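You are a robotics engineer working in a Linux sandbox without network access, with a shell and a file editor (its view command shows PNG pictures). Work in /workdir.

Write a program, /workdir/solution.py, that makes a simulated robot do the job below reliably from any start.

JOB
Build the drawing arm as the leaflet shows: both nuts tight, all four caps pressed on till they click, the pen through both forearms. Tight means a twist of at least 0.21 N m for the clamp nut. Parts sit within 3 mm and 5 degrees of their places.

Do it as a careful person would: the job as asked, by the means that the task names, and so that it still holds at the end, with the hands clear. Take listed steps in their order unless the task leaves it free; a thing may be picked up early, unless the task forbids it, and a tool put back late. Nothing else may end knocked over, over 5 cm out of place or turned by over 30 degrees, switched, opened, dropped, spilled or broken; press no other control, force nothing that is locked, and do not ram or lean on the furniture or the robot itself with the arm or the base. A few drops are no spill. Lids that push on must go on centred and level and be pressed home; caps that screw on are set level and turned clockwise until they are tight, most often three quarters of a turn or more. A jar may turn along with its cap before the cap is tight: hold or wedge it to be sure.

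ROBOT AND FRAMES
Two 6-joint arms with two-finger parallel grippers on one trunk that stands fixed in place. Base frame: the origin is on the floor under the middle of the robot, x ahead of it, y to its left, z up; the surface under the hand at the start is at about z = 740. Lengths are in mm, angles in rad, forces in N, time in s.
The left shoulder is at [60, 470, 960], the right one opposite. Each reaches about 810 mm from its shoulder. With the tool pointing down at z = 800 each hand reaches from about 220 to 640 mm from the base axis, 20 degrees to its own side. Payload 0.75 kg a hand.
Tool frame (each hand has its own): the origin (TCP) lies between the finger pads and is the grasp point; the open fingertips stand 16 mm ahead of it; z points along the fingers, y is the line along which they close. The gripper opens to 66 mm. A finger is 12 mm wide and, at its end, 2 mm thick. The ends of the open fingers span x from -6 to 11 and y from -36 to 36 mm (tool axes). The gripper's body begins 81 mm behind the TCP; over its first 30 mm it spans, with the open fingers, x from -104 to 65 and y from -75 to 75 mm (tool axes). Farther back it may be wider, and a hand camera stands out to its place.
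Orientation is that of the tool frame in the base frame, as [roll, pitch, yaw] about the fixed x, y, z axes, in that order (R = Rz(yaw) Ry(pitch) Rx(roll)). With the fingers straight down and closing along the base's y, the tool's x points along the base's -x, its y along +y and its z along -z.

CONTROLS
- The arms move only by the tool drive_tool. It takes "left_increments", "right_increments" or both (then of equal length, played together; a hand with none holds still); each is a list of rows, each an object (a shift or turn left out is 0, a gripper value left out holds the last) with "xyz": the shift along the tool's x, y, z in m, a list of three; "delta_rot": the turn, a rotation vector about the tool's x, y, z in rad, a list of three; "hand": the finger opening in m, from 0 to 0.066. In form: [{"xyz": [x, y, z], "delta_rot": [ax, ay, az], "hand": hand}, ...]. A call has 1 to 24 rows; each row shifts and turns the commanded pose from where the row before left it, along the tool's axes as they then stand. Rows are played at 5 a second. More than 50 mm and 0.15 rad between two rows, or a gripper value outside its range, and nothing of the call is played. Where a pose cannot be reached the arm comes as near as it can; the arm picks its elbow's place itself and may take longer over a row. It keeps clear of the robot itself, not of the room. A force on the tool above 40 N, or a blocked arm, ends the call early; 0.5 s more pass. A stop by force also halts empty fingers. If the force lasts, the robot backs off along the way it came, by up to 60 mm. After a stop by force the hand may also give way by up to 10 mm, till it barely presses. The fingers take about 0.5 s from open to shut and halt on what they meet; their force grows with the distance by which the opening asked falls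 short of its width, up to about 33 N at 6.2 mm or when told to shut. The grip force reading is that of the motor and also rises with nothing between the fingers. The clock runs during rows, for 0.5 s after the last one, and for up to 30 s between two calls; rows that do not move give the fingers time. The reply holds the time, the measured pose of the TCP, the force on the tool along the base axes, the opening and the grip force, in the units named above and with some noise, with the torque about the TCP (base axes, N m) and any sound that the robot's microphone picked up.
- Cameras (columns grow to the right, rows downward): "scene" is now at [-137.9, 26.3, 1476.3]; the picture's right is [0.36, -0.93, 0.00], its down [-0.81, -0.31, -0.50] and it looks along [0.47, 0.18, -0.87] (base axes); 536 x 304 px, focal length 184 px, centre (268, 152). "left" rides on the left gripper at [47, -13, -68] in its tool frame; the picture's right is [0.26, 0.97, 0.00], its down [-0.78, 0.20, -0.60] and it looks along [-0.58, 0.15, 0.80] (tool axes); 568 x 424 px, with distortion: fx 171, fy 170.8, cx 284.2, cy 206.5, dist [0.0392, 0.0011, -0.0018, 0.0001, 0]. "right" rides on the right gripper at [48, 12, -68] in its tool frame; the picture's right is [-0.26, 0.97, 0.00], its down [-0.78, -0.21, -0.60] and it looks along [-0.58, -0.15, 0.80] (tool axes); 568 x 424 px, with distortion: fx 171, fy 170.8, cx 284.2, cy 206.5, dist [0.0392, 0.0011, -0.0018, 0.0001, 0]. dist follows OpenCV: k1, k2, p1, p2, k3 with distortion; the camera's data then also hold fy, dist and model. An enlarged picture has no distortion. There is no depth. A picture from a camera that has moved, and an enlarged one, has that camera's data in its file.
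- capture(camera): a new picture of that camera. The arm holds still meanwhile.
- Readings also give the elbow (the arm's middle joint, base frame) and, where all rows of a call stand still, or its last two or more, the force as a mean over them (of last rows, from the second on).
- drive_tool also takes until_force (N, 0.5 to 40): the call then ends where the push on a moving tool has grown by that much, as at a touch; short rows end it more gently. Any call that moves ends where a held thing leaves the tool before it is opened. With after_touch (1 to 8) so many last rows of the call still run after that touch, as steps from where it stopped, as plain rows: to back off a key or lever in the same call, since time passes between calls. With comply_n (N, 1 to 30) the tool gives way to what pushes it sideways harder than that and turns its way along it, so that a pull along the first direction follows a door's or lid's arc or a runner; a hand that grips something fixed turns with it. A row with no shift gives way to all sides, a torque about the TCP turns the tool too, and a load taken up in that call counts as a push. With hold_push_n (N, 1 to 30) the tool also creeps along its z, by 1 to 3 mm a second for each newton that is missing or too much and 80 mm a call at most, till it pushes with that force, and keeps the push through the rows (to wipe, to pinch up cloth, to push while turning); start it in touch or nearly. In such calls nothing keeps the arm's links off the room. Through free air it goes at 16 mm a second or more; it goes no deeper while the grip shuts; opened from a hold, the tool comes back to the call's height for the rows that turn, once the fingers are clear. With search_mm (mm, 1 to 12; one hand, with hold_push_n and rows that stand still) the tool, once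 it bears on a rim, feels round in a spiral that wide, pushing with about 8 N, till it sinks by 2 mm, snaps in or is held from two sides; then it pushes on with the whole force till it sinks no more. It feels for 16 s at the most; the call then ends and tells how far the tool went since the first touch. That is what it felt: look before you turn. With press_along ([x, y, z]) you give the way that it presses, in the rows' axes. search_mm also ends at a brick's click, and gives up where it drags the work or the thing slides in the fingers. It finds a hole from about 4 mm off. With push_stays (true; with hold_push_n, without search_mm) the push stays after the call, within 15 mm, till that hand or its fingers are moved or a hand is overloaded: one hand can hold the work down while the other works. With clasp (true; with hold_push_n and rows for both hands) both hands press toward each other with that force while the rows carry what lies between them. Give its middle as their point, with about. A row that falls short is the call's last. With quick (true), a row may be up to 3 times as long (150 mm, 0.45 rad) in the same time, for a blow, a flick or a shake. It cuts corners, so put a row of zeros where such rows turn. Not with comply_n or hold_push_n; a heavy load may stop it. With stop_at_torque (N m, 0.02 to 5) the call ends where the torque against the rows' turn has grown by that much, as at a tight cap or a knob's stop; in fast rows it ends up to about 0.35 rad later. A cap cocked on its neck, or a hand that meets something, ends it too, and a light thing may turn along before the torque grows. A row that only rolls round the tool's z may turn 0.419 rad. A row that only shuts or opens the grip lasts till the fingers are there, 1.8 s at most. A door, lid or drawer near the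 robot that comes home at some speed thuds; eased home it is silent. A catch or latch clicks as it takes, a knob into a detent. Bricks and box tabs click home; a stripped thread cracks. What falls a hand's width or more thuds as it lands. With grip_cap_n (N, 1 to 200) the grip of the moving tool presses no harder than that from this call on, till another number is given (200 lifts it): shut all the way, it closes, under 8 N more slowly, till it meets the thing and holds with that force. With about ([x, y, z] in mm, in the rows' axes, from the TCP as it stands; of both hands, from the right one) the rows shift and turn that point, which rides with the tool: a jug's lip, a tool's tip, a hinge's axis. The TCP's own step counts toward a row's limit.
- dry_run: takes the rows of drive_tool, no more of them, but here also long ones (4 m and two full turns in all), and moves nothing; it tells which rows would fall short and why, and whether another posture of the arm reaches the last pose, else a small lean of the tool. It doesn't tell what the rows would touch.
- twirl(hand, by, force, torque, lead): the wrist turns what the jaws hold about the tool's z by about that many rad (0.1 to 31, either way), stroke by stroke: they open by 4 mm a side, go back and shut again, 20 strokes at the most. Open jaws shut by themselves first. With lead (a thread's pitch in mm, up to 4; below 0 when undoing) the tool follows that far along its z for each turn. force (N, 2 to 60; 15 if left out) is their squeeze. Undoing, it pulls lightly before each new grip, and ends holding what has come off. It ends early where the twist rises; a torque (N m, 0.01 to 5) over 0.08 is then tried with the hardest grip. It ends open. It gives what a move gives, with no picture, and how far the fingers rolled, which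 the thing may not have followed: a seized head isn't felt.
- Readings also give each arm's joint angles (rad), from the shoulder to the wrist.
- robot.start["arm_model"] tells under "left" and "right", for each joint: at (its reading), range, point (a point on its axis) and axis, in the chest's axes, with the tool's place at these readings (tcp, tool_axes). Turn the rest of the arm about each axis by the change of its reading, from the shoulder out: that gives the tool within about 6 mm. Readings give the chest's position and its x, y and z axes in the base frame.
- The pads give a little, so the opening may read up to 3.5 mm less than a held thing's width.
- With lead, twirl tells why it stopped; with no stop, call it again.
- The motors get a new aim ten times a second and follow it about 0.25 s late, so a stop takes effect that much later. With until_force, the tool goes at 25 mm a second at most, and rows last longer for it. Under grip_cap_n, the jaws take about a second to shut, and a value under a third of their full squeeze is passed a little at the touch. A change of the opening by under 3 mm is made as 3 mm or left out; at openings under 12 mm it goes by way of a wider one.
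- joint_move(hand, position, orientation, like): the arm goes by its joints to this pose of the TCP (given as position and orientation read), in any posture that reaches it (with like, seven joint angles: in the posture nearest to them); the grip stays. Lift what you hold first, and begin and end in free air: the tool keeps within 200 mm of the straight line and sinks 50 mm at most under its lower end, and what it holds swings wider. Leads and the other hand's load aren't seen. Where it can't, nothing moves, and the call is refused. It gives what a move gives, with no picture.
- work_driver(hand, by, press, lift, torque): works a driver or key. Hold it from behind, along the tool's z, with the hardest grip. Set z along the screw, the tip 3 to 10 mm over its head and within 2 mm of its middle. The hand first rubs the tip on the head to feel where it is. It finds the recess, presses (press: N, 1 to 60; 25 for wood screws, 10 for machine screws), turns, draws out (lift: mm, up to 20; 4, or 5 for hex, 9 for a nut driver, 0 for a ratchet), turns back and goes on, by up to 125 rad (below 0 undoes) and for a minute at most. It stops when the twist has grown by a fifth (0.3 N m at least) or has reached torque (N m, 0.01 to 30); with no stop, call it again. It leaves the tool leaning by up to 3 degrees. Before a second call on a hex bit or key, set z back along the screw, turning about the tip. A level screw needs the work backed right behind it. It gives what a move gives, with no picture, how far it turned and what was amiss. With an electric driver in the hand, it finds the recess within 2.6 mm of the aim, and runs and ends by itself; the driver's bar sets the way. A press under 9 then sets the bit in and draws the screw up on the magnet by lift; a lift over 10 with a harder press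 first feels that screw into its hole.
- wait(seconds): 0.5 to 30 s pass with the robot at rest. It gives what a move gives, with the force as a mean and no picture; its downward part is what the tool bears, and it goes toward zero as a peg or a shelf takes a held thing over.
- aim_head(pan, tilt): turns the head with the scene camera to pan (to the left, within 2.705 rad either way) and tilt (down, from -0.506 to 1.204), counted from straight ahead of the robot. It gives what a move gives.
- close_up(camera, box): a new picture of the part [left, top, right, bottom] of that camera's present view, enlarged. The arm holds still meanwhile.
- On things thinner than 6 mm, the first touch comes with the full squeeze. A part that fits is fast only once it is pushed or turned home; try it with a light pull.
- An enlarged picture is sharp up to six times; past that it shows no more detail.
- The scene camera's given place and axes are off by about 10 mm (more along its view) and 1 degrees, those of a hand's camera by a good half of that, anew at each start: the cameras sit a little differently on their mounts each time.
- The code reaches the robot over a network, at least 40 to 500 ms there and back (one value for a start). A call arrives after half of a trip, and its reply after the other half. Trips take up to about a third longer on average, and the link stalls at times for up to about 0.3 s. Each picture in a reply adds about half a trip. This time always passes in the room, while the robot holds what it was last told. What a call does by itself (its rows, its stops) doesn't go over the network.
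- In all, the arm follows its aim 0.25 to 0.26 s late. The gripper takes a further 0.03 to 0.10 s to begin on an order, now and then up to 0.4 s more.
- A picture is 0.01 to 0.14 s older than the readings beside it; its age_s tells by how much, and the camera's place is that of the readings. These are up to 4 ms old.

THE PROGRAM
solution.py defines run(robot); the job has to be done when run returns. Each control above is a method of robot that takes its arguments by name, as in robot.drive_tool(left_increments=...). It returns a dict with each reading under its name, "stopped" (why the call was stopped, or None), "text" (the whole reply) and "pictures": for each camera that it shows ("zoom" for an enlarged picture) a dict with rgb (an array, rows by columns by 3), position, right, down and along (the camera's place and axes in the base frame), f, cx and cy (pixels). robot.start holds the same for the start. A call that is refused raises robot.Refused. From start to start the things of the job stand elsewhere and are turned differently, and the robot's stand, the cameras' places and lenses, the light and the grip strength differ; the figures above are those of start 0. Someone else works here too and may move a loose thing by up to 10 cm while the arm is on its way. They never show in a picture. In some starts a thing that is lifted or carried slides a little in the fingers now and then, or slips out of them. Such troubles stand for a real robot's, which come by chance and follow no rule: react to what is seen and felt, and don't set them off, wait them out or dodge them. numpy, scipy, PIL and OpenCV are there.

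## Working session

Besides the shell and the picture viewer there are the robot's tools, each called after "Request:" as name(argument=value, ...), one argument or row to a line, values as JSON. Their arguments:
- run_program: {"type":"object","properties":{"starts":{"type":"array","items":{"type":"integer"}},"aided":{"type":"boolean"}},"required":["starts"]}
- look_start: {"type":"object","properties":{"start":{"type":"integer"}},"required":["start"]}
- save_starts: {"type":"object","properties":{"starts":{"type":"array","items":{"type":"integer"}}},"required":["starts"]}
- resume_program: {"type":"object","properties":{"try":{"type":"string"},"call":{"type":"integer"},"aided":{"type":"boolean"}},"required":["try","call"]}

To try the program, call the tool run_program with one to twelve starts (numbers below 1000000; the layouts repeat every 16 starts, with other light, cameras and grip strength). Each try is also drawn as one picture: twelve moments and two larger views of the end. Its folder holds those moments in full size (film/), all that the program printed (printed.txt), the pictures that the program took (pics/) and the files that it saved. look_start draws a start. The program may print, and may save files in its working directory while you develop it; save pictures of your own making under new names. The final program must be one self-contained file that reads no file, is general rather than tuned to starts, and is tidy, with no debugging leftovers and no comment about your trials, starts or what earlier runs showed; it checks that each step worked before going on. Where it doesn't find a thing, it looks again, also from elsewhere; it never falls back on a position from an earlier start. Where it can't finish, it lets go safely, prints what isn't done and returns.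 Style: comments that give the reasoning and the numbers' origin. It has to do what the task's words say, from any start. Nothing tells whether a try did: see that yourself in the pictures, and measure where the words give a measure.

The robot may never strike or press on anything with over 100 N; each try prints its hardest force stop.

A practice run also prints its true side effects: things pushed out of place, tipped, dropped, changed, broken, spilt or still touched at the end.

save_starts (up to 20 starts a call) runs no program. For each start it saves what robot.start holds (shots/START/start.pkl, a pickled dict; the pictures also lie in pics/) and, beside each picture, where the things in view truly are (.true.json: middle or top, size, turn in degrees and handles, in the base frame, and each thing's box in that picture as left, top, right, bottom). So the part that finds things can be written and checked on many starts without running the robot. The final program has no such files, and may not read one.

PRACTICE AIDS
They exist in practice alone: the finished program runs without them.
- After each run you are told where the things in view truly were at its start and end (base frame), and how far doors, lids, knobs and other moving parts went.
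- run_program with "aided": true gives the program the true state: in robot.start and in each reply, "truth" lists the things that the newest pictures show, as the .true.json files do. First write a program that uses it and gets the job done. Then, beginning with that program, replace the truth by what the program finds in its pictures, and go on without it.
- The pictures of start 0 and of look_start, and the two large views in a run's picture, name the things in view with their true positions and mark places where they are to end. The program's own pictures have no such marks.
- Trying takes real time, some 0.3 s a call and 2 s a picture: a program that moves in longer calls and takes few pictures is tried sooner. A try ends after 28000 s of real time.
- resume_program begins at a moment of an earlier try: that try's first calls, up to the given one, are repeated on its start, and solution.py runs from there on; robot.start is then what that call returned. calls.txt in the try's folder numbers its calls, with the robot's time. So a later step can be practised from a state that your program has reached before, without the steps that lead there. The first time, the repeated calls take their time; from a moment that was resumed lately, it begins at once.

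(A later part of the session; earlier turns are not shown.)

```bash
cd /workdir && cat src/c_kit.py src/d_arm.py
```

```text
# ----------------------------------------------------------------------------------------------
# The kit. Sizes were measured on close-ups of the parts. A part's frame has z up as it is built
# in, with the origin on its underside, on the axis of the hole that it is put on by.
# The base's frame has its origin under the plate's middle and x toward the studs.
# ----------------------------------------------------------------------------------------------

TABLE, MAT = 740.0, 750.0          # the table's top, and that of the mat which the kit lies on
STUD = np.array([67.0, 57.2])      # the left stud; the right side mirrors the left one
POCKET = np.array([52.7, 30.1])    # the left pocket's middle
SLATE_X = -76.2                    # the middle between the slate's guides
SHAFT_X = -10.0                    # a servo's shaft, from the servo's middle
UPPER, FORE = 65.0, 105.0          # from joint to joint on an upper arm and on a forearm


def base_shape():
    shape = Shape().box((-117.5, 117.5), (-100, 100), (2, 10), 0.8).box((90, 114), (-40, 40), (10, 22), 1.5)
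    for side in (1, -1):
        x, y = STUD * [1, side]
        shape.cylinder(x, y, 7, 10, 45.2).cylinder(x, y, 4, 45.2, 68.1).rim(x, y, 69, 3)
        pocket = shift(*POCKET * [1, side])
        shape.box((-23.4, 23.4), (-13.35, 13.35), (10, 22), 0.3, pocket, solid=False)
        for k in (1, -1):
            shape.line(*at(pocket, [(-20.4, k * 10.4, 22), (20.4, k * 10.4, 22)]), Z, -k * Y)
            shape.line(*at(pocket, [(k * 20.4, -10.4, 22), (k * 20.4, 10.4, 22)]), Z, -k * X)
            shape.join(Shape().box((-23.4, 23.4), (k * 10.4, k * 13.35), (10, 22), 0, pocket), edges=False)
            shape.join(Shape().box((k * 20.4, k * 23.4), (-13.35, 13.35), (10, 22), 0, pocket), edges=False)
            shape.box((SLATE_X + k * 28.8, SLATE_X + k * 33.8), (side * 30.2, side * 50), (10, 14), 0.3)
        shape.box((SLATE_X - 20, SLATE_X + 20), (side * 55.9, side * 60.9), (10, 14), 0.3)
    return shape


def servo_shape():
    def square(half, z):
        return at(flat(SHAFT_X, 0, z, np.pi / 4), [(half, half, 0), (-half, half, 0), (-half, -half, 0), (half, -half, 0)])

    shape = Shape(1).box((-20, 20), (-10, 10), (0, 36), 1)
    shape.join(Shape().cylinder(SHAFT_X, 0, 7.5, 36, 38), edges=False)  # black on black
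    shape.taper(square(3.7, 38), square(3.7, 51.1)).taper(square(3.7, 51.1), square(2.85, 52))
    shape.cylinder(SHAFT_X, 0, 2.85, 52, 59).rim(SHAFT_X, 0, 60, 1.85)
    for z, k in itertools.product((14.3, 25.3), (1, -1)):  # the purple band
        shape.line((-19, k * 10, z), (19, k * 10, z), k * Y, k * Y).line((k * 20, -9, z), (k * 20, 9, z), k * X, k * X)
    return shape


def upper_arm_shape():
    shape = Shape(1).box((-9, 9), (-9, 9), (0, 14), 0.3).box((9, UPPER), (-9, 9), (0, 8), 0.6)
    shape.cylinder(UPPER, 0, 9, 0, 8, 0.5).cylinder(UPPER, 0, 4, 8, 34.8).rim(UPPER, 0, 36, 2.8)
    for k in range(4):
        a, b, inward = at(turn(Z * k * np.pi / 2), [(3.9, -3.9, 14), (3.9, 3.9, 14), -X])
        shape.line(a, b, Z, inward)
    return shape


def forearm_shape(foot):
    shape = Shape(1).box((5, FORE - 8), (-7, 7), (0, 10), 0.8)
    shape.cylinder(0, 0, 9, 0, 10, 0.4).cylinder(FORE, 0, 11, 0, 10, 0.4)
    shape.rim(0, 0, 10, 4.2, hole=True, rounding=0.3).rim(FORE, 0, 10, 6, hole=True, rounding=0.3)
    return shape.cylinder(82.4, 0, 2.4, -40, 0, 0.8) if foot else shape


def cap_shape(radius):
    shape = Shape(1).cylinder(0, 0, radius, 0, 10.8).rim(0, 0, 7.6, radius).rim(0, 0, 0, 3.5, -1, hole=True)
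    shape.pieces[0] = np.vstack([shape.pieces[0], [0, 0, 13]])  # the dome's top
    return shape


def bush_shape(radius, hole, low, high, rounding):
    shape = Shape(1).cylinder(0, 0, radius, low, high, rounding)
    return shape.rim(0, 0, high, hole, hole=True, rounding=rounding).rim(0, 0, low, hole, -1, True, rounding)


def nut_shape():
    return bush_shape(13.95, 4.38, 4, 14, 0).cylinder(0, 0, 9, 0, 4).rim(0, 0, 0, 4.38, -1, hole=True)


def bar_shape():
    shape = Shape(1).box((-70, 70), (-9, 9), (0, 8), 0.4)
    return shape.rim(STUD[1], 0, 8, 4.6, hole=True).rim(-STUD[1], 0, 8, 4.6, hole=True)


def pen_shape():
    shape = Shape(1).cylinder(0, 0, 5.5, 12, 105, 1.0)
    shape.pieces.append(np.zeros((1, 3)))  # the tip
    return shape


BASE = base_shape()
MAT_SHAPE = Shape(6).box((-187, 172), (-430, 430), (-10, 0))  # in the frame of the base as it first stands
LEAFLET = Shape().box((192, 400), (-230, 230), (0, 300)).corners  # in the same frame, with room to spare

# Paints: hue (degrees), saturation and value, each from and to, with the mat's colour scaled to MAT_COLOUR.
MAT_COLOUR = np.array([105.0, 125.0, 140.0])
TEAL, PURPLE, GREEN = (160, 198, 0.43, 1, 0.2, 9), (250, 295, 0.3, 1, 0.15, 9), (105, 155, 0.3, 1, 0.15, 9)
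YELLOW, ORANGE, RED = (40, 62, 0.55, 1, 0.35, 9), (14, 33, 0.55, 1, 0.35, 9), (340, 372, 0.4, 1, 0.2, 9)
BLUE, BLACK, BRASS = (208, 235, 0.5, 1, 0.25, 9), (0, 360, 0, 0.3, 0, 0.43), (30, 62, 0.5, 1, 0.12, 9)
WHITE, GREY = (0, 360, 0, 0.16, 0.6, 9), (0, 360, 0, 0.14, 0.3, 9)

UPRIGHT, OVER = np.eye(4), turn(X * np.pi)
SIDES = [turn(X * np.pi / 2), turn(-X * np.pi / 2)]
ENDS = [turn(Y * np.pi / 2), turn(-Y * np.pi / 2)]


class Kind:
    """What is known about one kind of part.

    rests: the ways it can lie. fold: how many turns about its z look alike (24 for round parts).
    grips: (middle of the pads, line of closing, width, cost). stand: (height it is kept at, the stand's shape).
    marks: (paint, points that show it) to find the part by, where that is not simply its one paint at its middle.
    """

    def __init__(self, name, count, shape, paints, rests, fold, grips, stand=None, marks=()):
        self.name, self.count, self.shape, self.paints = name, count, shape, paints
        self.rests, self.fold, self.grips, self.stand, self.marks = rests, fold, grips, stand, marks
        self.middle = (shape.corners.min(0) + shape.corners.max(0)) / 2
        self.radius = float(np.linalg.norm(shape.corners - self.middle, axis=1).max())
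        self.alike = [turn(Z * 2 * np.pi * k / fold) for k in range(fold)]

    def lying(self, rest, x, y, level, yaw):
        """Its pose when it lies on a level with its middle at x, y."""
        pose = turn(Z * yaw) @ rest
        return frame([*([x, y] - at(pose, self.middle)[:2]), level - at(pose, self.shape.corners)[:, 2].min()]) @ pose


def along(places, height, width, lever=60):
    """Grips across a long part. The farther from its hole, the more a push on it turns the part in the fingers."""
    return [((x, 0, height), Y, width, abs(x) / 60 + max(abs(x) - lever, 0) / 8) for x in places]


FOREARM_GRIPS = along([22, 38, 54], 6, 14, 26) + [((0, 0, 6), turn(Z * a)[:3, 1], 18, abs(a)) for a in (0, -0.2, 0.2, -0.4, 0.4)]


def sleepers(places, length):
    shape = Shape(3)
    for x in places:
        shape.box((x - 5, x + 5), (-length / 2, length / 2), (-8, -0.5))
    return 8.0, shape


SERVO = Kind('servo', 2, servo_shape(), [PURPLE, BLACK, BRASS], [UPRIGHT] + SIDES + ENDS, 1,
             along([0, 8], 20, 20) + [((0, 0, 20), X, 40, 0.2), ((0, 0, 27), X, 40, 0.4), ((0, 0, 27), Y, 20, 0.4), ((8, 0, 27), Y, 20, 0.5)],
             marks=[(BRASS, [(SHAFT_X, 0, z) for z in (43, 47, 51, 55)]),
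                    (PURPLE, [(k * x, k * y, 20) for x, y in ((20, 0), (10, 10), (-10, 10)) for k in (1, -1)])])
SLATE = Kind('slate', 1, Shape().box((-55, 55), (-28, 28), (0, 6), 0.6), [WHITE], [UPRIGHT], 2,
             along([0, -12, 12], 5.5, 56), sleepers((-35, 35), 68))
BAR = Kind('clamp bar', 1, bar_shape(), [GREY], [UPRIGHT], 2, along([0, -15, 15, -44, 44], 5.5, 18, 30), sleepers((-30, 30), 32))
NUT = Kind('nut', 2, nut_shape(), [PURPLE], [UPRIGHT, OVER, SIDES[0]], 24, [((0, 0, 7.5), Y, 28, 0)])
UPPER_ARM = Kind('upper arm', 2, upper_arm_shape(), [YELLOW], [UPRIGHT, turn(Y * 0.33) @ OVER] + SIDES, 1,
                 along([0], 7, 18) + along([18, 32, 46], 5.5, 18, 18) + [((UPPER, 0, 25), X, 8, 4.5)])
SHAFT_CAP = Kind('shaft cap', 2, cap_shape(9), [GREEN], [UPRIGHT, OVER, SIDES[0]], 24, [((0, 0, 6.5), Y, 18, 0)])
RING = Kind('ring', 2, bush_shape(9, 4.2, 0, 10, 0.4), [WHITE], [UPRIGHT, SIDES[0]], 24, [((0, 0, 5.5), Y, 18, 0)])
FOOTED = Kind('footed forearm', 1, forearm_shape(True), [BLUE], [UPRIGHT, OVER] + SIDES, 1,
              FOREARM_GRIPS + [((82.4, 0, -22), X, 4.8, 4.5)],
              (40.0, Shape(3).cylinder(0, 0, 8, -40, -0.5).cylinder(0, 0, 3.5, -0.5, 10)))
PLAIN = Kind('plain forearm', 1, forearm_shape(False), [ORANGE], [UPRIGHT], 1,
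             FOREARM_GRIPS, sleepers((23, 83), 32))
ELBOW_CAP = Kind('elbow cap', 2, cap_shape(7.5), [RED], [UPRIGHT, OVER, SIDES[0]], 24, [((0, 0, 6.5), Y, 15, 0)])
PEN = Kind('pen', 1, pen_shape(), [GREEN], [UPRIGHT, SIDES[0]], 24, [((0, 0, 88), Y, 11, 0), ((0, 0, 76), Y, 11, 0.3)],
           (0.0, Shape(3).box((-17, 17), (-17, 17), (0, 36))), [(GREEN, [(0, 0, z) for z in (45, 70, 95)])])
STAND_DEPTH = {FOOTED: 10.5, PEN: 36.0}  # these two stay upright only on their stands, which they go into this deep
KINDS = [SERVO, SLATE, BAR, NUT, UPPER_ARM, SHAFT_CAP, RING, FOOTED, PLAIN, ELBOW_CAP, PEN]


@functools.lru_cache(None)
def fingers_shape(opening):
    """Both fingers in the tool's frame: a wedge at the tip, and a thicker root behind it."""
    shape = Shape(2)
    for side in (1, -1):
        def section(z, x0, x1, thickness):
            inner, outer = side * (opening / 2 + 0.2), side * (opening / 2 + 0.2 + thickness)
            return [(x0, inner, z), (x1, inner, z), (x1, outer, z), (x0, outer, z)]
        shape.taper(section(16, -1.6, 8.2, 2.5), section(-35, -11.3, 21.2, 13.7))
        shape.taper(section(-35, -11.3, 27, 15), section(-55, -16, 31, 20))
        shape.taper(section(-55, -16, 31, 20), section(-81, -20, 22, 20))
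    return shape


# The gripper's body within the bounds that the robot's description gives: the fingers' rail, the
# bracket on the -x side, and the hand's camera on its stalk.
PALM_BOXES = [((-25, 25), (-79, 79), (-115, -81)), ((-104, -25), (-26, 26), (-150, -83)),
              ((25, 64), (-26, 26), (-95, -58)), ((-45, 45), (-45, 45), (-230, -115))]
PALM = functools.reduce(lambda shape, box: shape.box(*box), PALM_BOXES, Shape(5))
PALM_POINTS = np.array([point for box in PALM_BOXES
                        for point in itertools.product(*(np.linspace(a, b, int((b - a) / 14) + 2) for a, b in box))
                        if any(value in ends for value, ends in zip(point, box))])
PAD = np.array([3.4, 0, 12])  # the point of the pads that a part is gripped at
# ----------------------------------------------------------------------------------------------
# The arms.
# ----------------------------------------------------------------------------------------------

DOWN = frame(axes=np.diag([-1.0, 1.0, -1.0]))  # fingers down, closing along y, camera on the robot's side
STRETCH = 585.0  # most from shoulder to wrist; fully stretched (606) friction reads as a 40 N load
TURNING = [0, 1, 3, 4, 5, 6]  # the third of the seven listed joints is a dummy


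class Trouble(Exception):
    """A step did not work out."""


class Chain:
    """An arm's six joints (waist, shoulder, elbow, roll, pitch, twist), from the robot's arm model."""

    def __init__(self, model, chest):
        self.home = np.array(model['at'])[TURNING]
        self.range = np.array(model['range'])[TURNING]
        self.points = at(chest, np.array(model['point'])[TURNING])
        self.axes = unit(np.array(model['axis'])[TURNING] @ chest[:3, :3].T)
        self.tool = chest @ frame(model['tcp'], Rotation.from_matrix(np.array(model['tool_axes']).T).as_matrix())
        self.shoulder, elbow, wrist = self.points[[1, 2, 4]]
        self.upper, self.lower = elbow - self.shoulder, wrist - elbow
        self.wrist_in_tool = at(inv(self.tool), wrist)
        self.clockwise = np.sign(self.axes[5] @ self.tool[:3, 2])  # the two arms count their last joint oppositely

    def forward(self, angles):
        """The tool's pose, and how its place and turn (base axes) change with each joint."""
        pose, points, axes = np.eye(4), [], []
        for point, axis, angle in zip(self.points, self.axes, angles - self.home):
            points.append(at(pose, point))
            axes.append(pose[:3, :3] @ axis)
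            spin = turn(axis * angle)[:3, :3]
            pose = pose @ frame(point - spin @ point, spin)
        pose = pose @ self.tool
        return pose, np.hstack([np.cross(axes, pose[:3, 3] - points), axes]).T

    def stretch(self, pose):
        return norm(at(pose, self.wrist_in_tool) - self.shoulder)

    def inverse(self, pose):
        """The joint angles for a pose. The model's axes meet only nearly; a second pass takes out what that leaves."""
        angles = self.rough_inverse(pose)
        return angles + wrap(angles - self.rough_inverse(self.forward(angles)[0]))

    def rough_inverse(self, pose):
        """Closed form, with the elbow up and the wrist bent the way it is at the start."""
        axes, change = self.axes, np.zeros(6)
        way = at(pose, self.wrist_in_tool) - self.shoulder
        change[0] = angle_about(axes[0], self.upper + self.lower, way)
        spin = turn(axes[0] * change[0])[:3, :3]
        a, b = norm(self.upper), norm(self.lower)
        bend = angle_about(axes[2], self.upper, self.lower)
        change[2] = math.copysign(math.acos(np.clip((way @ way - a * a - b * b) / (2 * a * b), -1, 1)), bend) - bend
        elbow = turn(axes[2] * change[2])[:3, :3]
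        change[1] = angle_about(axes[1], self.upper + elbow @ self.lower, way @ spin)
        rest = (spin @ turn(axes[1] * change[1])[:3, :3] @ elbow).T @ pose[:3, :3]
        change[3] = angle_about(axes[3], self.tool[:3, 2], rest[:, 2])
        rest = turn(-axes[3] * change[3])[:3, :3] @ rest
        change[4] = angle_about(axes[4], self.tool[:3, 2], rest[:, 2])
        rest = turn(-axes[4] * change[4])[:3, :3] @ rest
        change[5] = angle_about(axes[5], self.tool[:3, 0], rest[:, 0])
        return wrap(self.home + change)


class Link:
    """The robot, and its newest reply."""

    def __init__(self, robot):
        self.robot, self.reply = robot, robot.start
        self.sounds = []

    def call(self, name, **arguments):
        reply = getattr(self.robot, name)(**arguments)
        self.reply = {**self.reply, **reply}
        if reply.get('heard'):
            self.sounds.append(str(reply['heard']))
        return reply

    def count(self, sound):
        return sum(sound in heard for heard in self.sounds)


class Arm:
    """One arm, steered in true poses: it allows for its readings' errors and for its joints' friction."""

    # Joint stiffness (N mm / rad), from how far each joint lags its aim when the tool presses.
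    STIFFNESS = np.array([80, 260, 240, 25, 100, 15]) * 1e3
    USUAL_LAG = np.array([[-3, -3, 0, -2, -3, -3], [3, 36, 12, 2, 3, 3]]) * 1e-3

    def __init__(self, link, side):
        self.link, self.side, self.sign = link, side, 1 if side == 'left' else -1
        start = link.robot.start
        self.chain = Chain(start['arm_model'][side], frame(start['chest position'], np.array(start['chest axes']).T))
        self.lens = start['pictures'][side]
        self.given_mount = inv(self.read()) @ camera_pose(self.lens)
        # What the calibration finds: where the arm's foot and camera sit, and each joint's zero.
        self.foot, self.mount, self.zero = np.eye(4), self.given_mount, np.zeros(6)
        # Friction: where each joint comes to rest, less its aim, after turning up and after turning down.
        self.lag = self.USUAL_LAG.copy()
        self.aim = self.read()
        self.gain = 1.0  # for the camera's colours
        self.load = None  # (part, its pose in the tool's frame) while the hand holds something
        self.gripped = None  # the opening on that part

    def read(self):
        reply = self.link.reply
        return frame(reply[self.side + '_position'], Rotation.from_euler('xyz', reply[self.side + '_orientation']).as_matrix())

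    @property
    def angles(self):
        return self.chain.inverse(self.read())

    @property
    def wrist(self):
        return self.angles[5] * self.chain.clockwise

    @property
    def opening(self):
        return self.link.reply[self.side + '_opening']

    @property
    def pose(self):
        return self.pose_at(self.angles)

    @property
    def offset(self):
        """How far the shoulder truly is from where the robot believes it."""
        return at(self.foot, self.chain.shoulder) - self.chain.shoulder

    def pose_at(self, angles):
        return self.foot @ self.chain.forward(angles + self.zero)[0]

    def angles_for(self, pose):
        return self.chain.inverse(inv(self.foot) @ pose) - self.zero

    def strain(self, pose):
        """How near a pose is to the arm's limits: 0 at ease, 1 at a limit, more beyond."""
        pose = frame(-self.offset) @ pose
        stretch = (self.chain.stretch(pose) - STRETCH) / 60 + 1
        if stretch > 1:
            return stretch
        angles = self.chain.rough_inverse(pose)
        room = np.minimum(angles - self.chain.range[:, 0], self.chain.range[:, 1] - angles).min()
        # A straight wrist, or a forearm rolled far over, makes small moves of the tool large ones of the joints.
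        return max(0.0, stretch, 1.25 - room / 0.4, 2 - angles[4] / 0.35, abs(angles[3]) / 0.6 - 1.5)

    def play(self, aims, opening=None, **options):
        """Sends aims (as read) to the robot, one a row, with more rows between them where they lie far apart."""
        rows, last = [], self.aim
        for aim in aims:
            way = gap(last, aim)
            count = int(max(norm(way[:3]) / 48, norm(way[3:]) / 0.145)) + 1
            for pose in [moved(last, way * (k + 1) / count) for k in range(count)]:
                step = twist(inv(last) @ pose)
                rows.append({'xyz': (step[:3] / 1000).tolist(), 'delta_rot': step[3:].tolist()})
                last = pose
        if opening is not None:
            rows[0]['hand'] = float(np.clip(opening, 0, 66)) / 1000
        self.send(rows, last, **options)

    def send(self, rows, last, **options):
        for first in range(0, len(rows), 24):
            reply = self.link.call('drive_tool', **{self.side + '_increments': rows[first:first + 24]}, **options)
            if reply['stopped'] or 'short by' in reply['text']:
                self.sync(self.angles)  # either way the robot has changed its aim
                raise Trouble(f'the {self.side} arm was stopped: {reply["stopped"] or "it fell short"}')
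        self.aim = last
        if self.gripped and abs(self.opening - self.gripped) > 2.4:
            raise Trouble(f'the {self.load[0].kind.name} has slipped')

    def follow(self, path, rest=1, learn=0.0, **options):
        """Runs through joint angles, aiming each joint past its goal by as much as its friction holds it back."""
        aims, last, sense = [], self.angles, np.zeros(6)
        for angles in path:
            sense = np.where(np.abs(angles - last) > 4e-4, np.sign(angles - last), sense)
            last = np.where(np.abs(angles - last) > 4e-4, angles, last)
            # The shoulder's friction grows with the weight's lever; its lag is kept for a lever of 500 mm.
            scale = np.array([1, np.clip(abs(self.chain.forward(angles)[1][2, 1]) / 500, 0.6, 1.15), 1, 1, 1, 1])
            aims.append(self.chain.forward(angles - scale * (self.lag.mean(0) + sense * (self.lag[0] - self.lag[1]) / 2))[0])
        self.play(aims + aims[-1:] * rest, **options)
        if learn:
            # Near full reach a hair's breadth at the tool is a large turn of the elbow; that teaches nothing.
            lever = self.chain.forward(path[-1])[1] * np.repeat([1, 400], 3)[:, None]
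            miss = np.linalg.solve(lever.T @ lever + 40 ** 2 * np.eye(6), lever.T @ lever @ (self.angles - path[-1]))
            self.lag += learn * np.clip(miss / scale, -0.012, 0.012) * [sense > 0, sense < 0]
            self.lag = np.clip(self.lag, self.USUAL_LAG - 0.025, self.USUAL_LAG + 0.025)

    def nudge(self, changes, rest=0, **options):
        """Changes the joints' present aims, which keeps whatever allowance for friction they already hold."""
        aim = self.chain.inverse(self.aim)
        aims = [self.chain.forward(aim + change)[0] for change in changes]
        self.play(aims + aims[-1:] * rest, **options)

    def sink(self, start, depth, step=2.0, **options):
        """Goes on straight down after settling at start."""
        first = self.angles_for(start)
        self.nudge([angles - first for angles in self.line(start, shift(z=-depth) @ start, step)], **options)

    def winding(self, force, point):
        """How far the joints' aims must lead for a point of the tool to push down with a force."""
        pose, jacobian = self.chain.forward(self.angles)
        return jacobian.T @ np.r_[-force * Z, cross(pose[:3, :3] @ point, -force * Z)] / self.STIFFNESS

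    def line(self, a, b, step):
        way = gap(a, b)
        count = int(max(norm(way[:3]), norm(way[3:]) * 250) / step) + 1
        return [self.angles_for(moved(a, way * (k + 1) / count)) for k in range(count)]

    def glide(self, pose, step=12.0, **options):
        """A straight move, at so many mm a row."""
        self.follow(self.line(self.pose, pose, step), **options)

    def drop_in(self, pose, learn=0.0, beyond=0.0):
        """Comes down onto a pose so that every joint arrives turning the way that a further descent turns it."""
        angles = self.angles_for(pose)
        back = self.angles_for(shift(z=6) @ pose) - angles
        back = np.where(back < -2e-3, -1, 1) * np.maximum(np.abs(back), [0.005, 0.008, 0.008, 0.008, 0.008, 0.008])
        onward = self.line(pose, shift(z=-beyond) @ pose, 1.8) if beyond else []
        self.follow([angles + share * back for share in (1.3, 1.3, 1, 0.6, 0.25, 0)] + onward, learn=learn)

    def settle(self, pose, tolerance, point=PAD):
        """Drops in until a point of the tool is that near its goal sideways; the arm's scatter is about 0.5 mm."""
        for count, learn in enumerate((0.7, 0.6, 0.5, 0.4, 0.4, 0.4, 0.4, 0.4)):
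            self.drop_in(pose, learn)
            miss = at(pose, point) - at(self.pose, point)
            if max(norm(miss[:2]), abs(miss[2]) / 3, 40 * norm(gap(self.pose, pose)[3:])) < tolerance * (1 + 0.12 * count):
                break
            if count >= 2 and miss[2] < -5:
                raise Trouble(f'something is under the {self.side} hand')
        say('settled', count + 1, miss)
        return miss

    def grip(self, opening, rows=3, **options):
        """Moves the fingers alone."""
        self.gripped = None
        self.play([self.aim] * rows, opening, **options)

    def roll(self, angle, step=0.41, opening=None, wait=0, **options):
        """Turns the last joint alone, clockwise as seen from behind the hand. The fingers may go first."""
        count = int(abs(angle) / step) + 1
        rows = [{} for _ in range(wait)] + [{'delta_rot': [0, 0, angle / count]} for _ in range(count)] + [{}]
        if opening is not None:
            rows[0]['hand'] = opening / 1000
        self.send(rows, self.aim @ turn(Z * angle), **options)

    def wind(self, angle, step, torque):
        """Rolls until the twist has grown by a torque (N m). Returns why it stopped, if it did, and how far it got."""
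        before, count = self.wrist, int(angle / step) + 1
        rows = [{'delta_rot': [0, 0, angle / count]}] * count
        stopped = self.link.call('drive_tool', **{self.side + '_increments': rows}, stop_at_torque=torque)['stopped']
        say('wound', self.wrist - before, self.torque, self.opening, str(stopped)[:150])
        if stopped:
            self.sync(self.angles)
        else:
            self.aim = self.aim @ turn(Z * angle)
        return stopped, self.wrist - before

    @property
    def torque(self):
        """The twist against a clockwise roll, with the joint's own friction (about 0.05 N m)."""
        return float(-np.array(self.link.reply[self.side + '_moment']) @ self.read()[:3, 2])

    def wiggle(self, point, size=0.025):
        """Rocks and twists the tool a little about a point of it, keeping up whatever push it has."""
        pivot = self.aim @ frame(point)
        turns = [size * np.array([math.cos(a), math.sin(a), 1.5 * math.sin(2 * a)]) for a in np.arange(12) * np.pi / 4]
        self.play([moved(pivot, np.r_[0, 0, 0, vector]) @ frame(-point) for vector in turns] + [self.aim] * 2)

    def arc(self, first, last):
        """A way by the joints, at a brisk pace."""
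        count = int((np.abs(last - first) / [0.07, 0.07, 0.09, 0.14, 0.14, 0.14]).max()) + 1
        return [first + (last - first) * (k + 1) / count for k in range(count)]

    def swing_to(self, angles, **options):
        self.follow(self.arc(self.angles, angles), **options)

    def raised(self, pose, height):
        """A pose taken up to a height, and drawn in toward the shoulder as far as that needs."""
        pose = shift(z=max(height - pose[2, 3], 0)) @ pose
        inward = unit((self.chain.shoulder - at(pose, self.chain.wrist_in_tool)) * [1, 1, 0])
        while self.chain.stretch(frame(-self.offset) @ pose) > STRETCH + 3:
            pose = frame(2 * inward) @ pose
        return pose

    def sync(self, angles):
        """Goes to joint angles by an absolute order, after which the robot's aim is known exactly."""
        self.aim = self.chain.forward(angles)[0]
        self.link.call('joint_move', hand=self.side, position=self.aim[:3, 3].tolist(),
                       orientation=Rotation.from_matrix(self.aim[:3, :3]).as_euler('xyz').tolist(),
                       like=np.insert(angles, 2, 0).tolist())

    def look(self, points, margin=0.0):
        """An enlarged picture from the hand's camera that takes in these points, with its true pose."""
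        box = zoom_box(self.lens, at(inv(self.pose @ self.mount), points), margin)
        view = View(self.link.call('close_up', camera=self.side, box=box)['pictures']['zoom'], self.gain)
        view.angles = self.chain.inverse(view.pose @ inv(self.given_mount))
        tool = self.pose_at(view.angles)
        view.pose, view.tool = tool @ self.mount, tool
        # Round a part the opening reads about 1.2 mm short.
        view.blockers = [(fingers_shape(round(self.opening + (1.2 if self.load else 0))), tool, 0.0)]
        return view


def zoom_box(lens, points, margin):
    """The part of a camera's picture that holds these points (camera frame) with a margin (mm) round them."""
    size = np.array(lens['rgb'].shape[1::-1])
    depth = np.maximum(points[:, 2:], 20)
    ray = points[:, :2] / depth
    pixel = ray * (1 + lens.get('dist', [0])[0] * (ray ** 2).sum(1, keepdims=True)) * lens['f'] + [lens['cx'], lens['cy']]
    low = (pixel - margin * lens['f'] / depth).min(0).clip(0, size)
    high = (pixel + margin * lens['f'] / depth).max(0).clip(0, size)
    half = size * np.clip(((high - low) / size).max(), 1 / 6, 1) / 2  # past six times a picture gains nothing
    middle = np.clip((low + high) / 2, half, size - half)
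    return [int(v) for v in np.r_[middle - half, middle + half]]
```

```bash
cd /workdir && cat src/h_work.py
```

```text
# ----------------------------------------------------------------------------------------------
# Handling: looking, picking up, putting down.
# ----------------------------------------------------------------------------------------------

class Bench:
    """Both arms and the cameras, with what they know of the table."""

    def __init__(self, robot):
        self.link = Link(robot)
        self.arms = [Arm(self.link, 'left'), Arm(self.link, 'right')]
        self.world = self.lens = self.eye = self.gain = None
        self.busy = None  # the arm that is not parked

    # ------------------------------------------------------------------------------ getting ready

    def park_angles(self, arm):
        return arm.angles_for(shift(280, arm.sign * 500, 1030) @ DOWN)  # out of the scene camera's way

    def set_up(self):
        for arm in self.arms:
            arm.sync(self.park_angles(arm))
        base = self.find_base()
        sightings = []
        for arm in self.arms:
            gains = []
            for angles in calibration_poses(arm, base, 10):
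                arm.swing_to(angles, rest=2)
                view = arm.look(at(base, BASE.corners), 20)
                seen, share, information = sight_base(view, base, 1)
                if share > 0.6:
                    sightings.append((arm, view.angles, inv(view.pose) @ seen, information))
                    gains.append(mat_gain(view, seen))
            if len(gains) < 6:
                raise Trouble(f'the {arm.side} hand does not see the base')
            arm.gain = np.median(np.vstack(gains), 0)
            arm.swing_to(self.park_angles(arm))
        self.world = World(solve_calibration(self.arms, sightings, base)[0])
        self.survey(first=True)

    def scene_close_up(self, box):
        return self.link.call('close_up', camera='scene', box=box)['pictures']['zoom']

    def find_base(self):
        """The base's rough pose: the teal patch of its size."""
        for pan in (-0.1, 0.35, -0.55):
            self.link.call('aim_head', pan=pan, tilt=0.87)
            self.lens = self.link.call('capture', camera='scene')['pictures']['scene']
            wide = View(self.lens, self.lens['rgb'].mean() / self.lens['rgb'].mean((0, 1)))
            for outline in cv2.findContours(wide.painted(TEAL), cv2.RETR_EXTERNAL, cv2.CHAIN_APPROX_NONE)[0]:
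                (x, y), sides, angle = cv2.minAreaRect(wide.on_level(outline[:, 0], MAT + 10)[:, :2].astype(np.float32))
                if abs(max(sides) - 235) < 45 and abs(min(sides) - 200) < 40:
                    view = View(self.scene_close_up(zoom_box(self.lens, at(inv(wide.pose), [[x, y, MAT]]), 150)))
                    seen, share, _ = sight_base(view, flat(x, y, MAT, wrap(rad(angle), np.pi / 2)), 0.5)
                    if share > 0.6:
                        return flat(*view.on_level(view.project(seen[:3, 3]), MAT), yaw_of(seen))
        raise Trouble('the base is not to be seen')

    def survey(self, first=False):
        """Finds the base and the loose parts in a mosaic of enlarged pictures from the head's camera."""
        self.park()
        world, wide = self.world, View(self.lens)
        field = [(x, y, 0) for x in (-270, 190) for y in (-620, 500)] + [(130, -370, 120)]
        pixel = wide.project(at(world.mat, field))
        low, high, tile = pixel.min(0).clip(0, wide.size), pixel.max(0).clip(0, wide.size), wide.size // 5
        steps = [np.linspace(a, b - t, int(np.ceil((b - a) / (t - 3)))).astype(int) for a, b, t in zip(low, high, tile)]
        view = View(stitch([self.scene_close_up(np.r_[corner, corner + tile].tolist()) for corner in itertools.product(*steps)]))
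        if first:
            # The base and the mat, whose place the hands have measured, tell where this camera truly is.
            seen = sight_base(view, world.base, 0.5)[0]
            seen = fit([(view, shape, np.eye(4), ()) for shape in (BASE, MAT_SHAPE)], seen, (10, 10, 10, 0.02, 0.02, 0.02),
                       (12, 8, 4, 3))[0]
            self.gain, self.eye = np.median(mat_gain(view, seen), 0), world.base @ inv(seen) @ view.pose
        view.pose, view.gain = self.eye, self.gain
        if not first:
            pose = slide(view, BASE, world.base, 70)[1]
            pose = fit([(view, BASE, np.eye(4), ())], pose, (20, 20, 0.1, 1e-4, 1e-4, 0.2), (16, 12, 8, 4, 3))[0]
            world.move_base(flat(*pose[:2, 3], MAT, yaw_of(pose)))
        world.parts = [part for part in world.parts if part.seated] + find_parts(view, world)
        if first:
            world.stands = {part.kind: flat(*part.pose[:3, 3], yaw_of(part.pose)) for part in world.parts if part.kind.stand}

    # ------------------------------------------------------------------------------ getting about

    def park(self):
        if self.busy:
            self.travel(self.busy, self.busy.pose_at(self.park_angles(self.busy)))
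            self.busy = None

    def outline(self, arm):
        """Points on the hand and on what it holds, in the tool's frame."""
        points = [PALM_POINTS, finger_points(round(arm.opening))[::3]]
        return np.vstack(points + ([at(arm.load[1], arm.load[0].shape.edges[::4, :3])] if arm.load else []))

    def travel(self, arm, goal, clear=10, margin=10, **options):
        """Up, across and down again, no higher than needed, so that what slips does not fall far."""
        if self.busy is not arm:
            self.park()
            self.busy = arm
        terrain, points, start = Terrain(self.world, *(arm.load or [])[:1]), self.outline(arm), arm.pose
        for height in np.arange(min(start[2, 3], goal[2, 3]), 1040, 15):
            a, b = arm.raised(start, height), arm.raised(goal, height)
            across = arm.arc(arm.angles_for(a), arm.angles_for(b))
            stops = np.array([arm.angles_for(a)] + across)
            checks = np.vstack([stops] + [stops[:-1] + share * np.diff(stops, axis=0) for share in (1 / 3, 2 / 3)])
            if all(terrain.room(at(arm.pose_at(angles), points), margin) > clear for angles in checks):
                break
        up, down = arm.line(start, a, 12), arm.line(b, goal, 12)
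        arm.follow(up + up[-1:] + across + across[-1:] + down, **options)

    def viewpoint(self, arm, tool, clear, points):
        """A pose near a tool pose, at least so many mm over it, from which the hand's camera sees these points."""
        terrain, outline, best = Terrain(self.world, *(arm.load or [])[:1]), self.outline(arm), (-np.inf, None)
        sideways = [np.zeros(3)] + [r * turn(Z * k * np.pi / 4)[:3, 0] for r in (18, 36) for k in range(8)]
        for rise, side in itertools.product((0, 15, 35, 60), sideways):
            pose = frame(side + (clear + rise) * Z) @ tool
            eye = at(inv(pose), (pose @ arm.mount)[:3, 3])
            local = at(inv(pose), points)
            seen = at(inv(arm.mount), local)
            shown = (np.abs(seen[:, :2]) < seen[:, 2:] * [1.2, 0.95]).all(1) & (seen[:, 2] > 45)
            shown &= ~fingers_shape(round(arm.opening)).hides(local, eye, 2.0)
            if arm.load:
                shown &= ~arm.load[0].shape.hides(at(inv(arm.load[1]), local), at(inv(arm.load[1]), eye), 2.0)
            score = shown.mean() - (rise + norm(side)) / 300 - 3 * max(arm.strain(pose) - 1, 0) - 2 * near_trunk(pose)
            if score > best[0] and terrain.room(at(pose, outline), 5) > 6:
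                best = score, pose
        return arm.raised(tool, tool[2, 3] + clear + 80) if best[1] is None else best[1]

    # ------------------------------------------------------------------------------ loose parts

    def inspect(self, arm, part, tool):
        """Looks at a loose part from near a tool pose and corrects its pose."""
        kind, world = part.kind, self.world
        points = at(part.pose, part.shape.edges[::7, :3])
        self.travel(arm, self.viewpoint(arm, tool, 35, points), rest=2)
        for margin in (12, 110):
            view = arm.look(points, margin)
            view.blockers = view.blockers if margin < 50 else [(fingers_shape(round(arm.opening)), view.tool, 2.0)]
            near = [guesses(view, world, kind, pixel, point) for pixel, point in patches(view, world, kind)]
            near = sorted((poses for poses in near if self.unclaimed(at(poses[0], kind.middle), part)),
                          key=lambda poses: norm(at(poses[0], kind.middle) - part.middle))
            score, pose = recognise(view, world, kind, [part.pose], [part])
            if score < 0.85 or kind in (SHAFT_CAP, ELBOW_CAP):
                score, pose = max([(score, pose)] + [recognise(view, world, kind, poses, [part]) for poses in near[:2]],
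                                  key=lambda found: found[0])
            note('inspect', view, [(part.shape, pose)], kind.name, score, gap(part.pose, pose))
            if score > (0.55 if kind is SERVO else 0.65):  # black on black shows few edges
                part.pose = pose
                if kind in STAND_DEPTH and kind in world.stands and norm(gap(world.stands[kind], pose)[:3]) < 6:
                    world.stands[kind] = flat(*pose[:3, 3], yaw_of(pose))
                return margin < 50
        world.refuted.append((kind, part.middle))
        raise Trouble(f'the {kind.name} is not where it was')

    def unclaimed(self, point, part):
        return all(norm(other.middle - point) > 0.8 * other.kind.radius for other in self.world.parts
                   if other is not part and other.kind.paints[0] == part.kind.paints[0])

    def pick(self, part, move):
        arm, grasp, tool = move.arm, move.grasp, move.take.tool
        above = max(at(part.pose, part.shape.corners)[:, 2].max() - at(tool, PAD)[2], 0)
        above = min(above, 12) + 9
        self.travel(arm, shift(z=above + 8) @ tool, opening=move.take.opening)
        arm.settle(shift(z=above) @ tool, 0.9)
        for _ in range(2):
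            high = arm.pose[2, 3] - tool[2, 3]
            if high > 1.2:
                arm.sink(shift(z=high) @ tool, high, step=4, rest=1)
        before = arm.pose
        if before[2, 3] - tool[2, 3] > 4:
            raise Trouble(f'something is under the {arm.side} hand')
        arm.grip(0)
        say('grip', arm.opening, 'miss', gap(tool, before), gap(before, arm.pose))
        if abs(arm.opening + 1.2 - grasp.width) > 2.5:
            raise Trouble(f'the fingers missed the {part.kind.name}')
        # The pads centre the part and square it up; the rest stays as it was when they shut.
        held = inv(arm.pose) @ move.take.pose
        line = held[:3, :3] @ grasp.tool[:3, 1]
        middle = at(held, grasp.middle)
        held = frame(middle * [1, 0, 1]) @ swing(line, Y) @ frame(-middle) @ held
        arm.load, arm.gripped = (part, held), arm.opening
        self.lift(arm, 14)

    def lift(self, arm, height):
        pose = arm.pose
        arm.glide(arm.raised(pose, pose[2, 3] + height), step=5)

    def measure_load(self, arm, views):
        """Fits the held part's pose in the hand; between the pads it can only slide along them and turn about their line."""
        part, held = arm.load
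        view, pad = views[0], views[0].tool @ frame(PAD)
        offset = frame(-PAD) @ held
        sights = [(view, part.shape, offset, ()) for view in views]

        def fitted(start, spread, prior):
            pose = fit(sights, start, spread, (12, 8, 4, 3), prior)[0]
            return likeness(view, part.kind, pose @ offset, ()), pose

        def slid(turned, down, reach):
            start = shift(z=-down) @ pad @ turn(Y * turned) @ offset
            return slide(view, part.shape, start, reach, level=False)[1] @ inv(offset)

        # Its tilt is known better from how it lay than from a picture, unless the picture plainly says otherwise.
        found = [fitted(start, (1.5, 0.3, 1.5, 0.004, 0.005, 0.02), pad) for start in (pad, slid(0, 0, 4))]
        starts = [slid(turned, down, 10) for turned in (0, -0.12, 0.12, -0.3, 0.3, -0.6, 0.6) for down in (0, 6)]
        found += [(score - 0.05, pose) for score, pose in
                  (fitted(start, (8, 0.3, 8, 0.004, 0.2, 0.02), pad) for start in starts[:2 if max(found, key=score_of)[0] > 0.85 else None])]
        score, pose = max(found, key=score_of)
        note('load', view, [(part.shape, pose @ offset)], part.kind.name, score, twist(inv(pad) @ pose), max(found[:2], key=score_of)[0])
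        if score < 0.45:
            raise Trouble(f'the {part.kind.name} is not in the hand as it should be')
        arm.load = part, inv(view.tool) @ pose @ offset

    def release(self, arm, opening, height=25):
        part, held = arm.load
        part.pose, arm.load = arm.pose @ held, None
        arm.grip(opening)
        self.lift(arm, height)

    def put_down(self, arm, pose, opening):
        """Sets the held part down on the table, the mat, the base or its stand."""
        part = arm.load[0]
        depth = STAND_DEPTH.get(part.kind, 0) * (tilt_of(pose) < 0.1)
        self.travel(arm, shift(z=depth + 18) @ pose @ inv(arm.load[1]), rest=2)
        self.measure_load(arm, [arm.look(at(arm.pose @ arm.load[1], part.shape.corners), 12)])
        tool = pose @ inv(arm.load[1])
        self.check_room(arm, tool)
        if depth:
            if not self.insert(arm, tool, depth):
                raise Trouble(f'the {part.kind.name} does not go onto its stand')
        else:
            arm.glide(shift(z=12) @ tool)
            miss = arm.settle(shift(z=4) @ tool, 2.0)
            arm.sink(shift(z=4) @ tool, 4.5 - miss[2], rest=1)
        self.release(arm, opening)

    def check_room(self, arm, tool):
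        """The loaded hand's pose differs from the planned one by as much as the part has moved in the fingers."""
        terrain = Terrain(self.world, arm.load[0])
        say('room', arm.strain(tool), terrain.room(at(tool, PALM_POINTS), 5), terrain.room(at(tool, finger_points(round(arm.opening + 1.2))), 1))
        if (arm.strain(tool) > 1.2 or terrain.room(at(tool, PALM_POINTS), 5) < 2
                or terrain.room(at(tool, finger_points(round(arm.opening + 1.2))), 1) < -2):
            raise Trouble(f'the {arm.load[0].kind.name} has turned in the hand')

    # ------------------------------------------------------------------------------ close fits

    def insert(self, arm, tool, entry, home=0.0):
        """Lowers the held part onto a pin or into a pocket that it meets at a height (entry) over its seat.

        The arm's scatter is as large as the play, so the part is let down lightly again and again until it
        drops in; a light touch neither turns it in the fingers nor drags the base.
        """
        point = arm.load[1][:3, 3]
        hover = shift(z=entry + 2.5) @ tool
        self.travel(arm, shift(z=8) @ hover, clear=3, margin=2)
        low = arm.settle(hover, 0.7, point)[2]
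        say('hover', gap(hover, arm.pose)[3:] * 57)
        outward = unit((tool[:3, 3] - arm.chain.shoulder) * [1, 1, 0])
        bias, stalls = -0.5 * outward, 0
        for count in range(10):
            # The later tries spiral out, by the golden angle, in case the camera was wrong.
            offset = 0.4 * math.sqrt(max(count - 1, 0)) * turn(Z * 2.4 * count)[:3, 0]
            arm.drop_in(frame(bias + offset) @ hover, beyond=7 - low / 2)
            place = at(arm.pose, point) - at(tool, point)
            say('peck', count, place - entry * Z, 'radial', place[:2] @ outward[:2], 'aimed', (bias + offset)[:2], self.link.reply[arm.side + '_contact_force'])
            if place[2] < entry - 2.2:
                if self.guide(arm, tool, entry - 4.5, home):
                    return True
                stalls += 1
                arm.glide(shift(z=4) @ hover, step=4)
                if stalls == 2:
                    break
            else:
                bias -= 0.35 * (place - offset - 0.5 * outward) * [1, 1, 0]
        return False

    def guide(self, arm, tool, aimed, home):
        """Takes a part that has entered on down to its seat. The aim leads by 8 mm at most, which is about 6 N."""
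        point, wiggles = arm.load[1][:3, 3], 0

        def height():
            return (at(arm.pose, point) - at(tool, point))[2]

        for _ in range(16):
            before = height()
            goal = max(before - 8, home - 4)
            if goal < aimed - 0.8:
                arm.sink(shift(z=aimed) @ tool, aimed - goal, step=1.8, rest=1)
                aimed = goal
                say('sunk', at(arm.pose, point) - at(tool, point), aimed, self.link.reply[arm.side + '_contact_force'])
            elif before < home + 1.8:
                return True
            elif wiggles < 2:
                arm.wiggle(point)
                wiggles += 1
                say('wiggled', at(arm.pose, point) - at(tool, point), self.link.reply[arm.side + '_contact_force'])
            else:
                break
        # It may be home after all, and have slid in the fingers.
        self.measure_load(arm, [arm.look(at(arm.pose @ arm.load[1], arm.load[0].shape.corners), 8)])
        return at(arm.pose, arm.load[1][:3, 3])[2] - at(tool, point)[2] < home + 1.8

    # ------------------------------------------------------------------------------ after a mishap

    def free_hand(self, arm):
        """Leaves a hand empty and clear of everything."""
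        part, arm.gripped = arm.load and arm.load[0], None
        if part and arm.opening > 2.5 and part.kind in STAND_DEPTH and part.kind in self.world.stands:
            try:
                return self.put_down(arm, self.world.stands[part.kind], arm.opening + 14)
            except Trouble as trouble:
                say('TROUBLE', trouble, loud=True)
        self.let_go(arm)

    def let_go(self, arm):
        """Frees a hand, whatever it holds and however: it feels its way down onto a free spot before it opens."""
        part, arm.gripped = arm.load and arm.load[0], None
        if part and arm.opening > 2.5:
            self.lift(arm, 30)
            terrain = Terrain(self.world, part)
            spots = next(filter(None, (free_spots(self.arms, self.world, terrain, part, nowhere, int(reach))
                                       for reach in np.linspace(part.kind.radius + 20, 10, 5))))
            hang = 2 * part.kind.radius
            tools = [frame(spot + 3 * Z) @ turn(Z * yaw) @ frame(axes=arm.pose[:3, :3]) @ shift(z=-16)
                     for spot in spots for yaw in np.arange(12) * np.pi / 6]
            tool = min(tools, key=lambda tool: arm.strain(shift(z=hang) @ tool) + arm.strain(tool)
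                       + (terrain.room(at(tool, PALM_POINTS), 7) < 4) * 9)
            self.travel(arm, shift(z=hang) @ tool, clear=hang)
            start, aimed = arm.pose, 0.0
            while aimed < start[2, 3] - tool[2, 3] - 1 and arm.pose[2, 3] < start[2, 3] - aimed + 4:
                depth = min(8.0, start[2, 3] - tool[2, 3] - aimed)
                arm.sink(shift(z=-aimed) @ start, depth, rest=1)
                aimed += depth
            say('let go at', arm.pose[2, 3] - tool[2, 3])
        arm.load = None
        arm.grip(min(arm.opening + 12, 66), grip_cap_n=200)
        self.lift(arm, 40)
```

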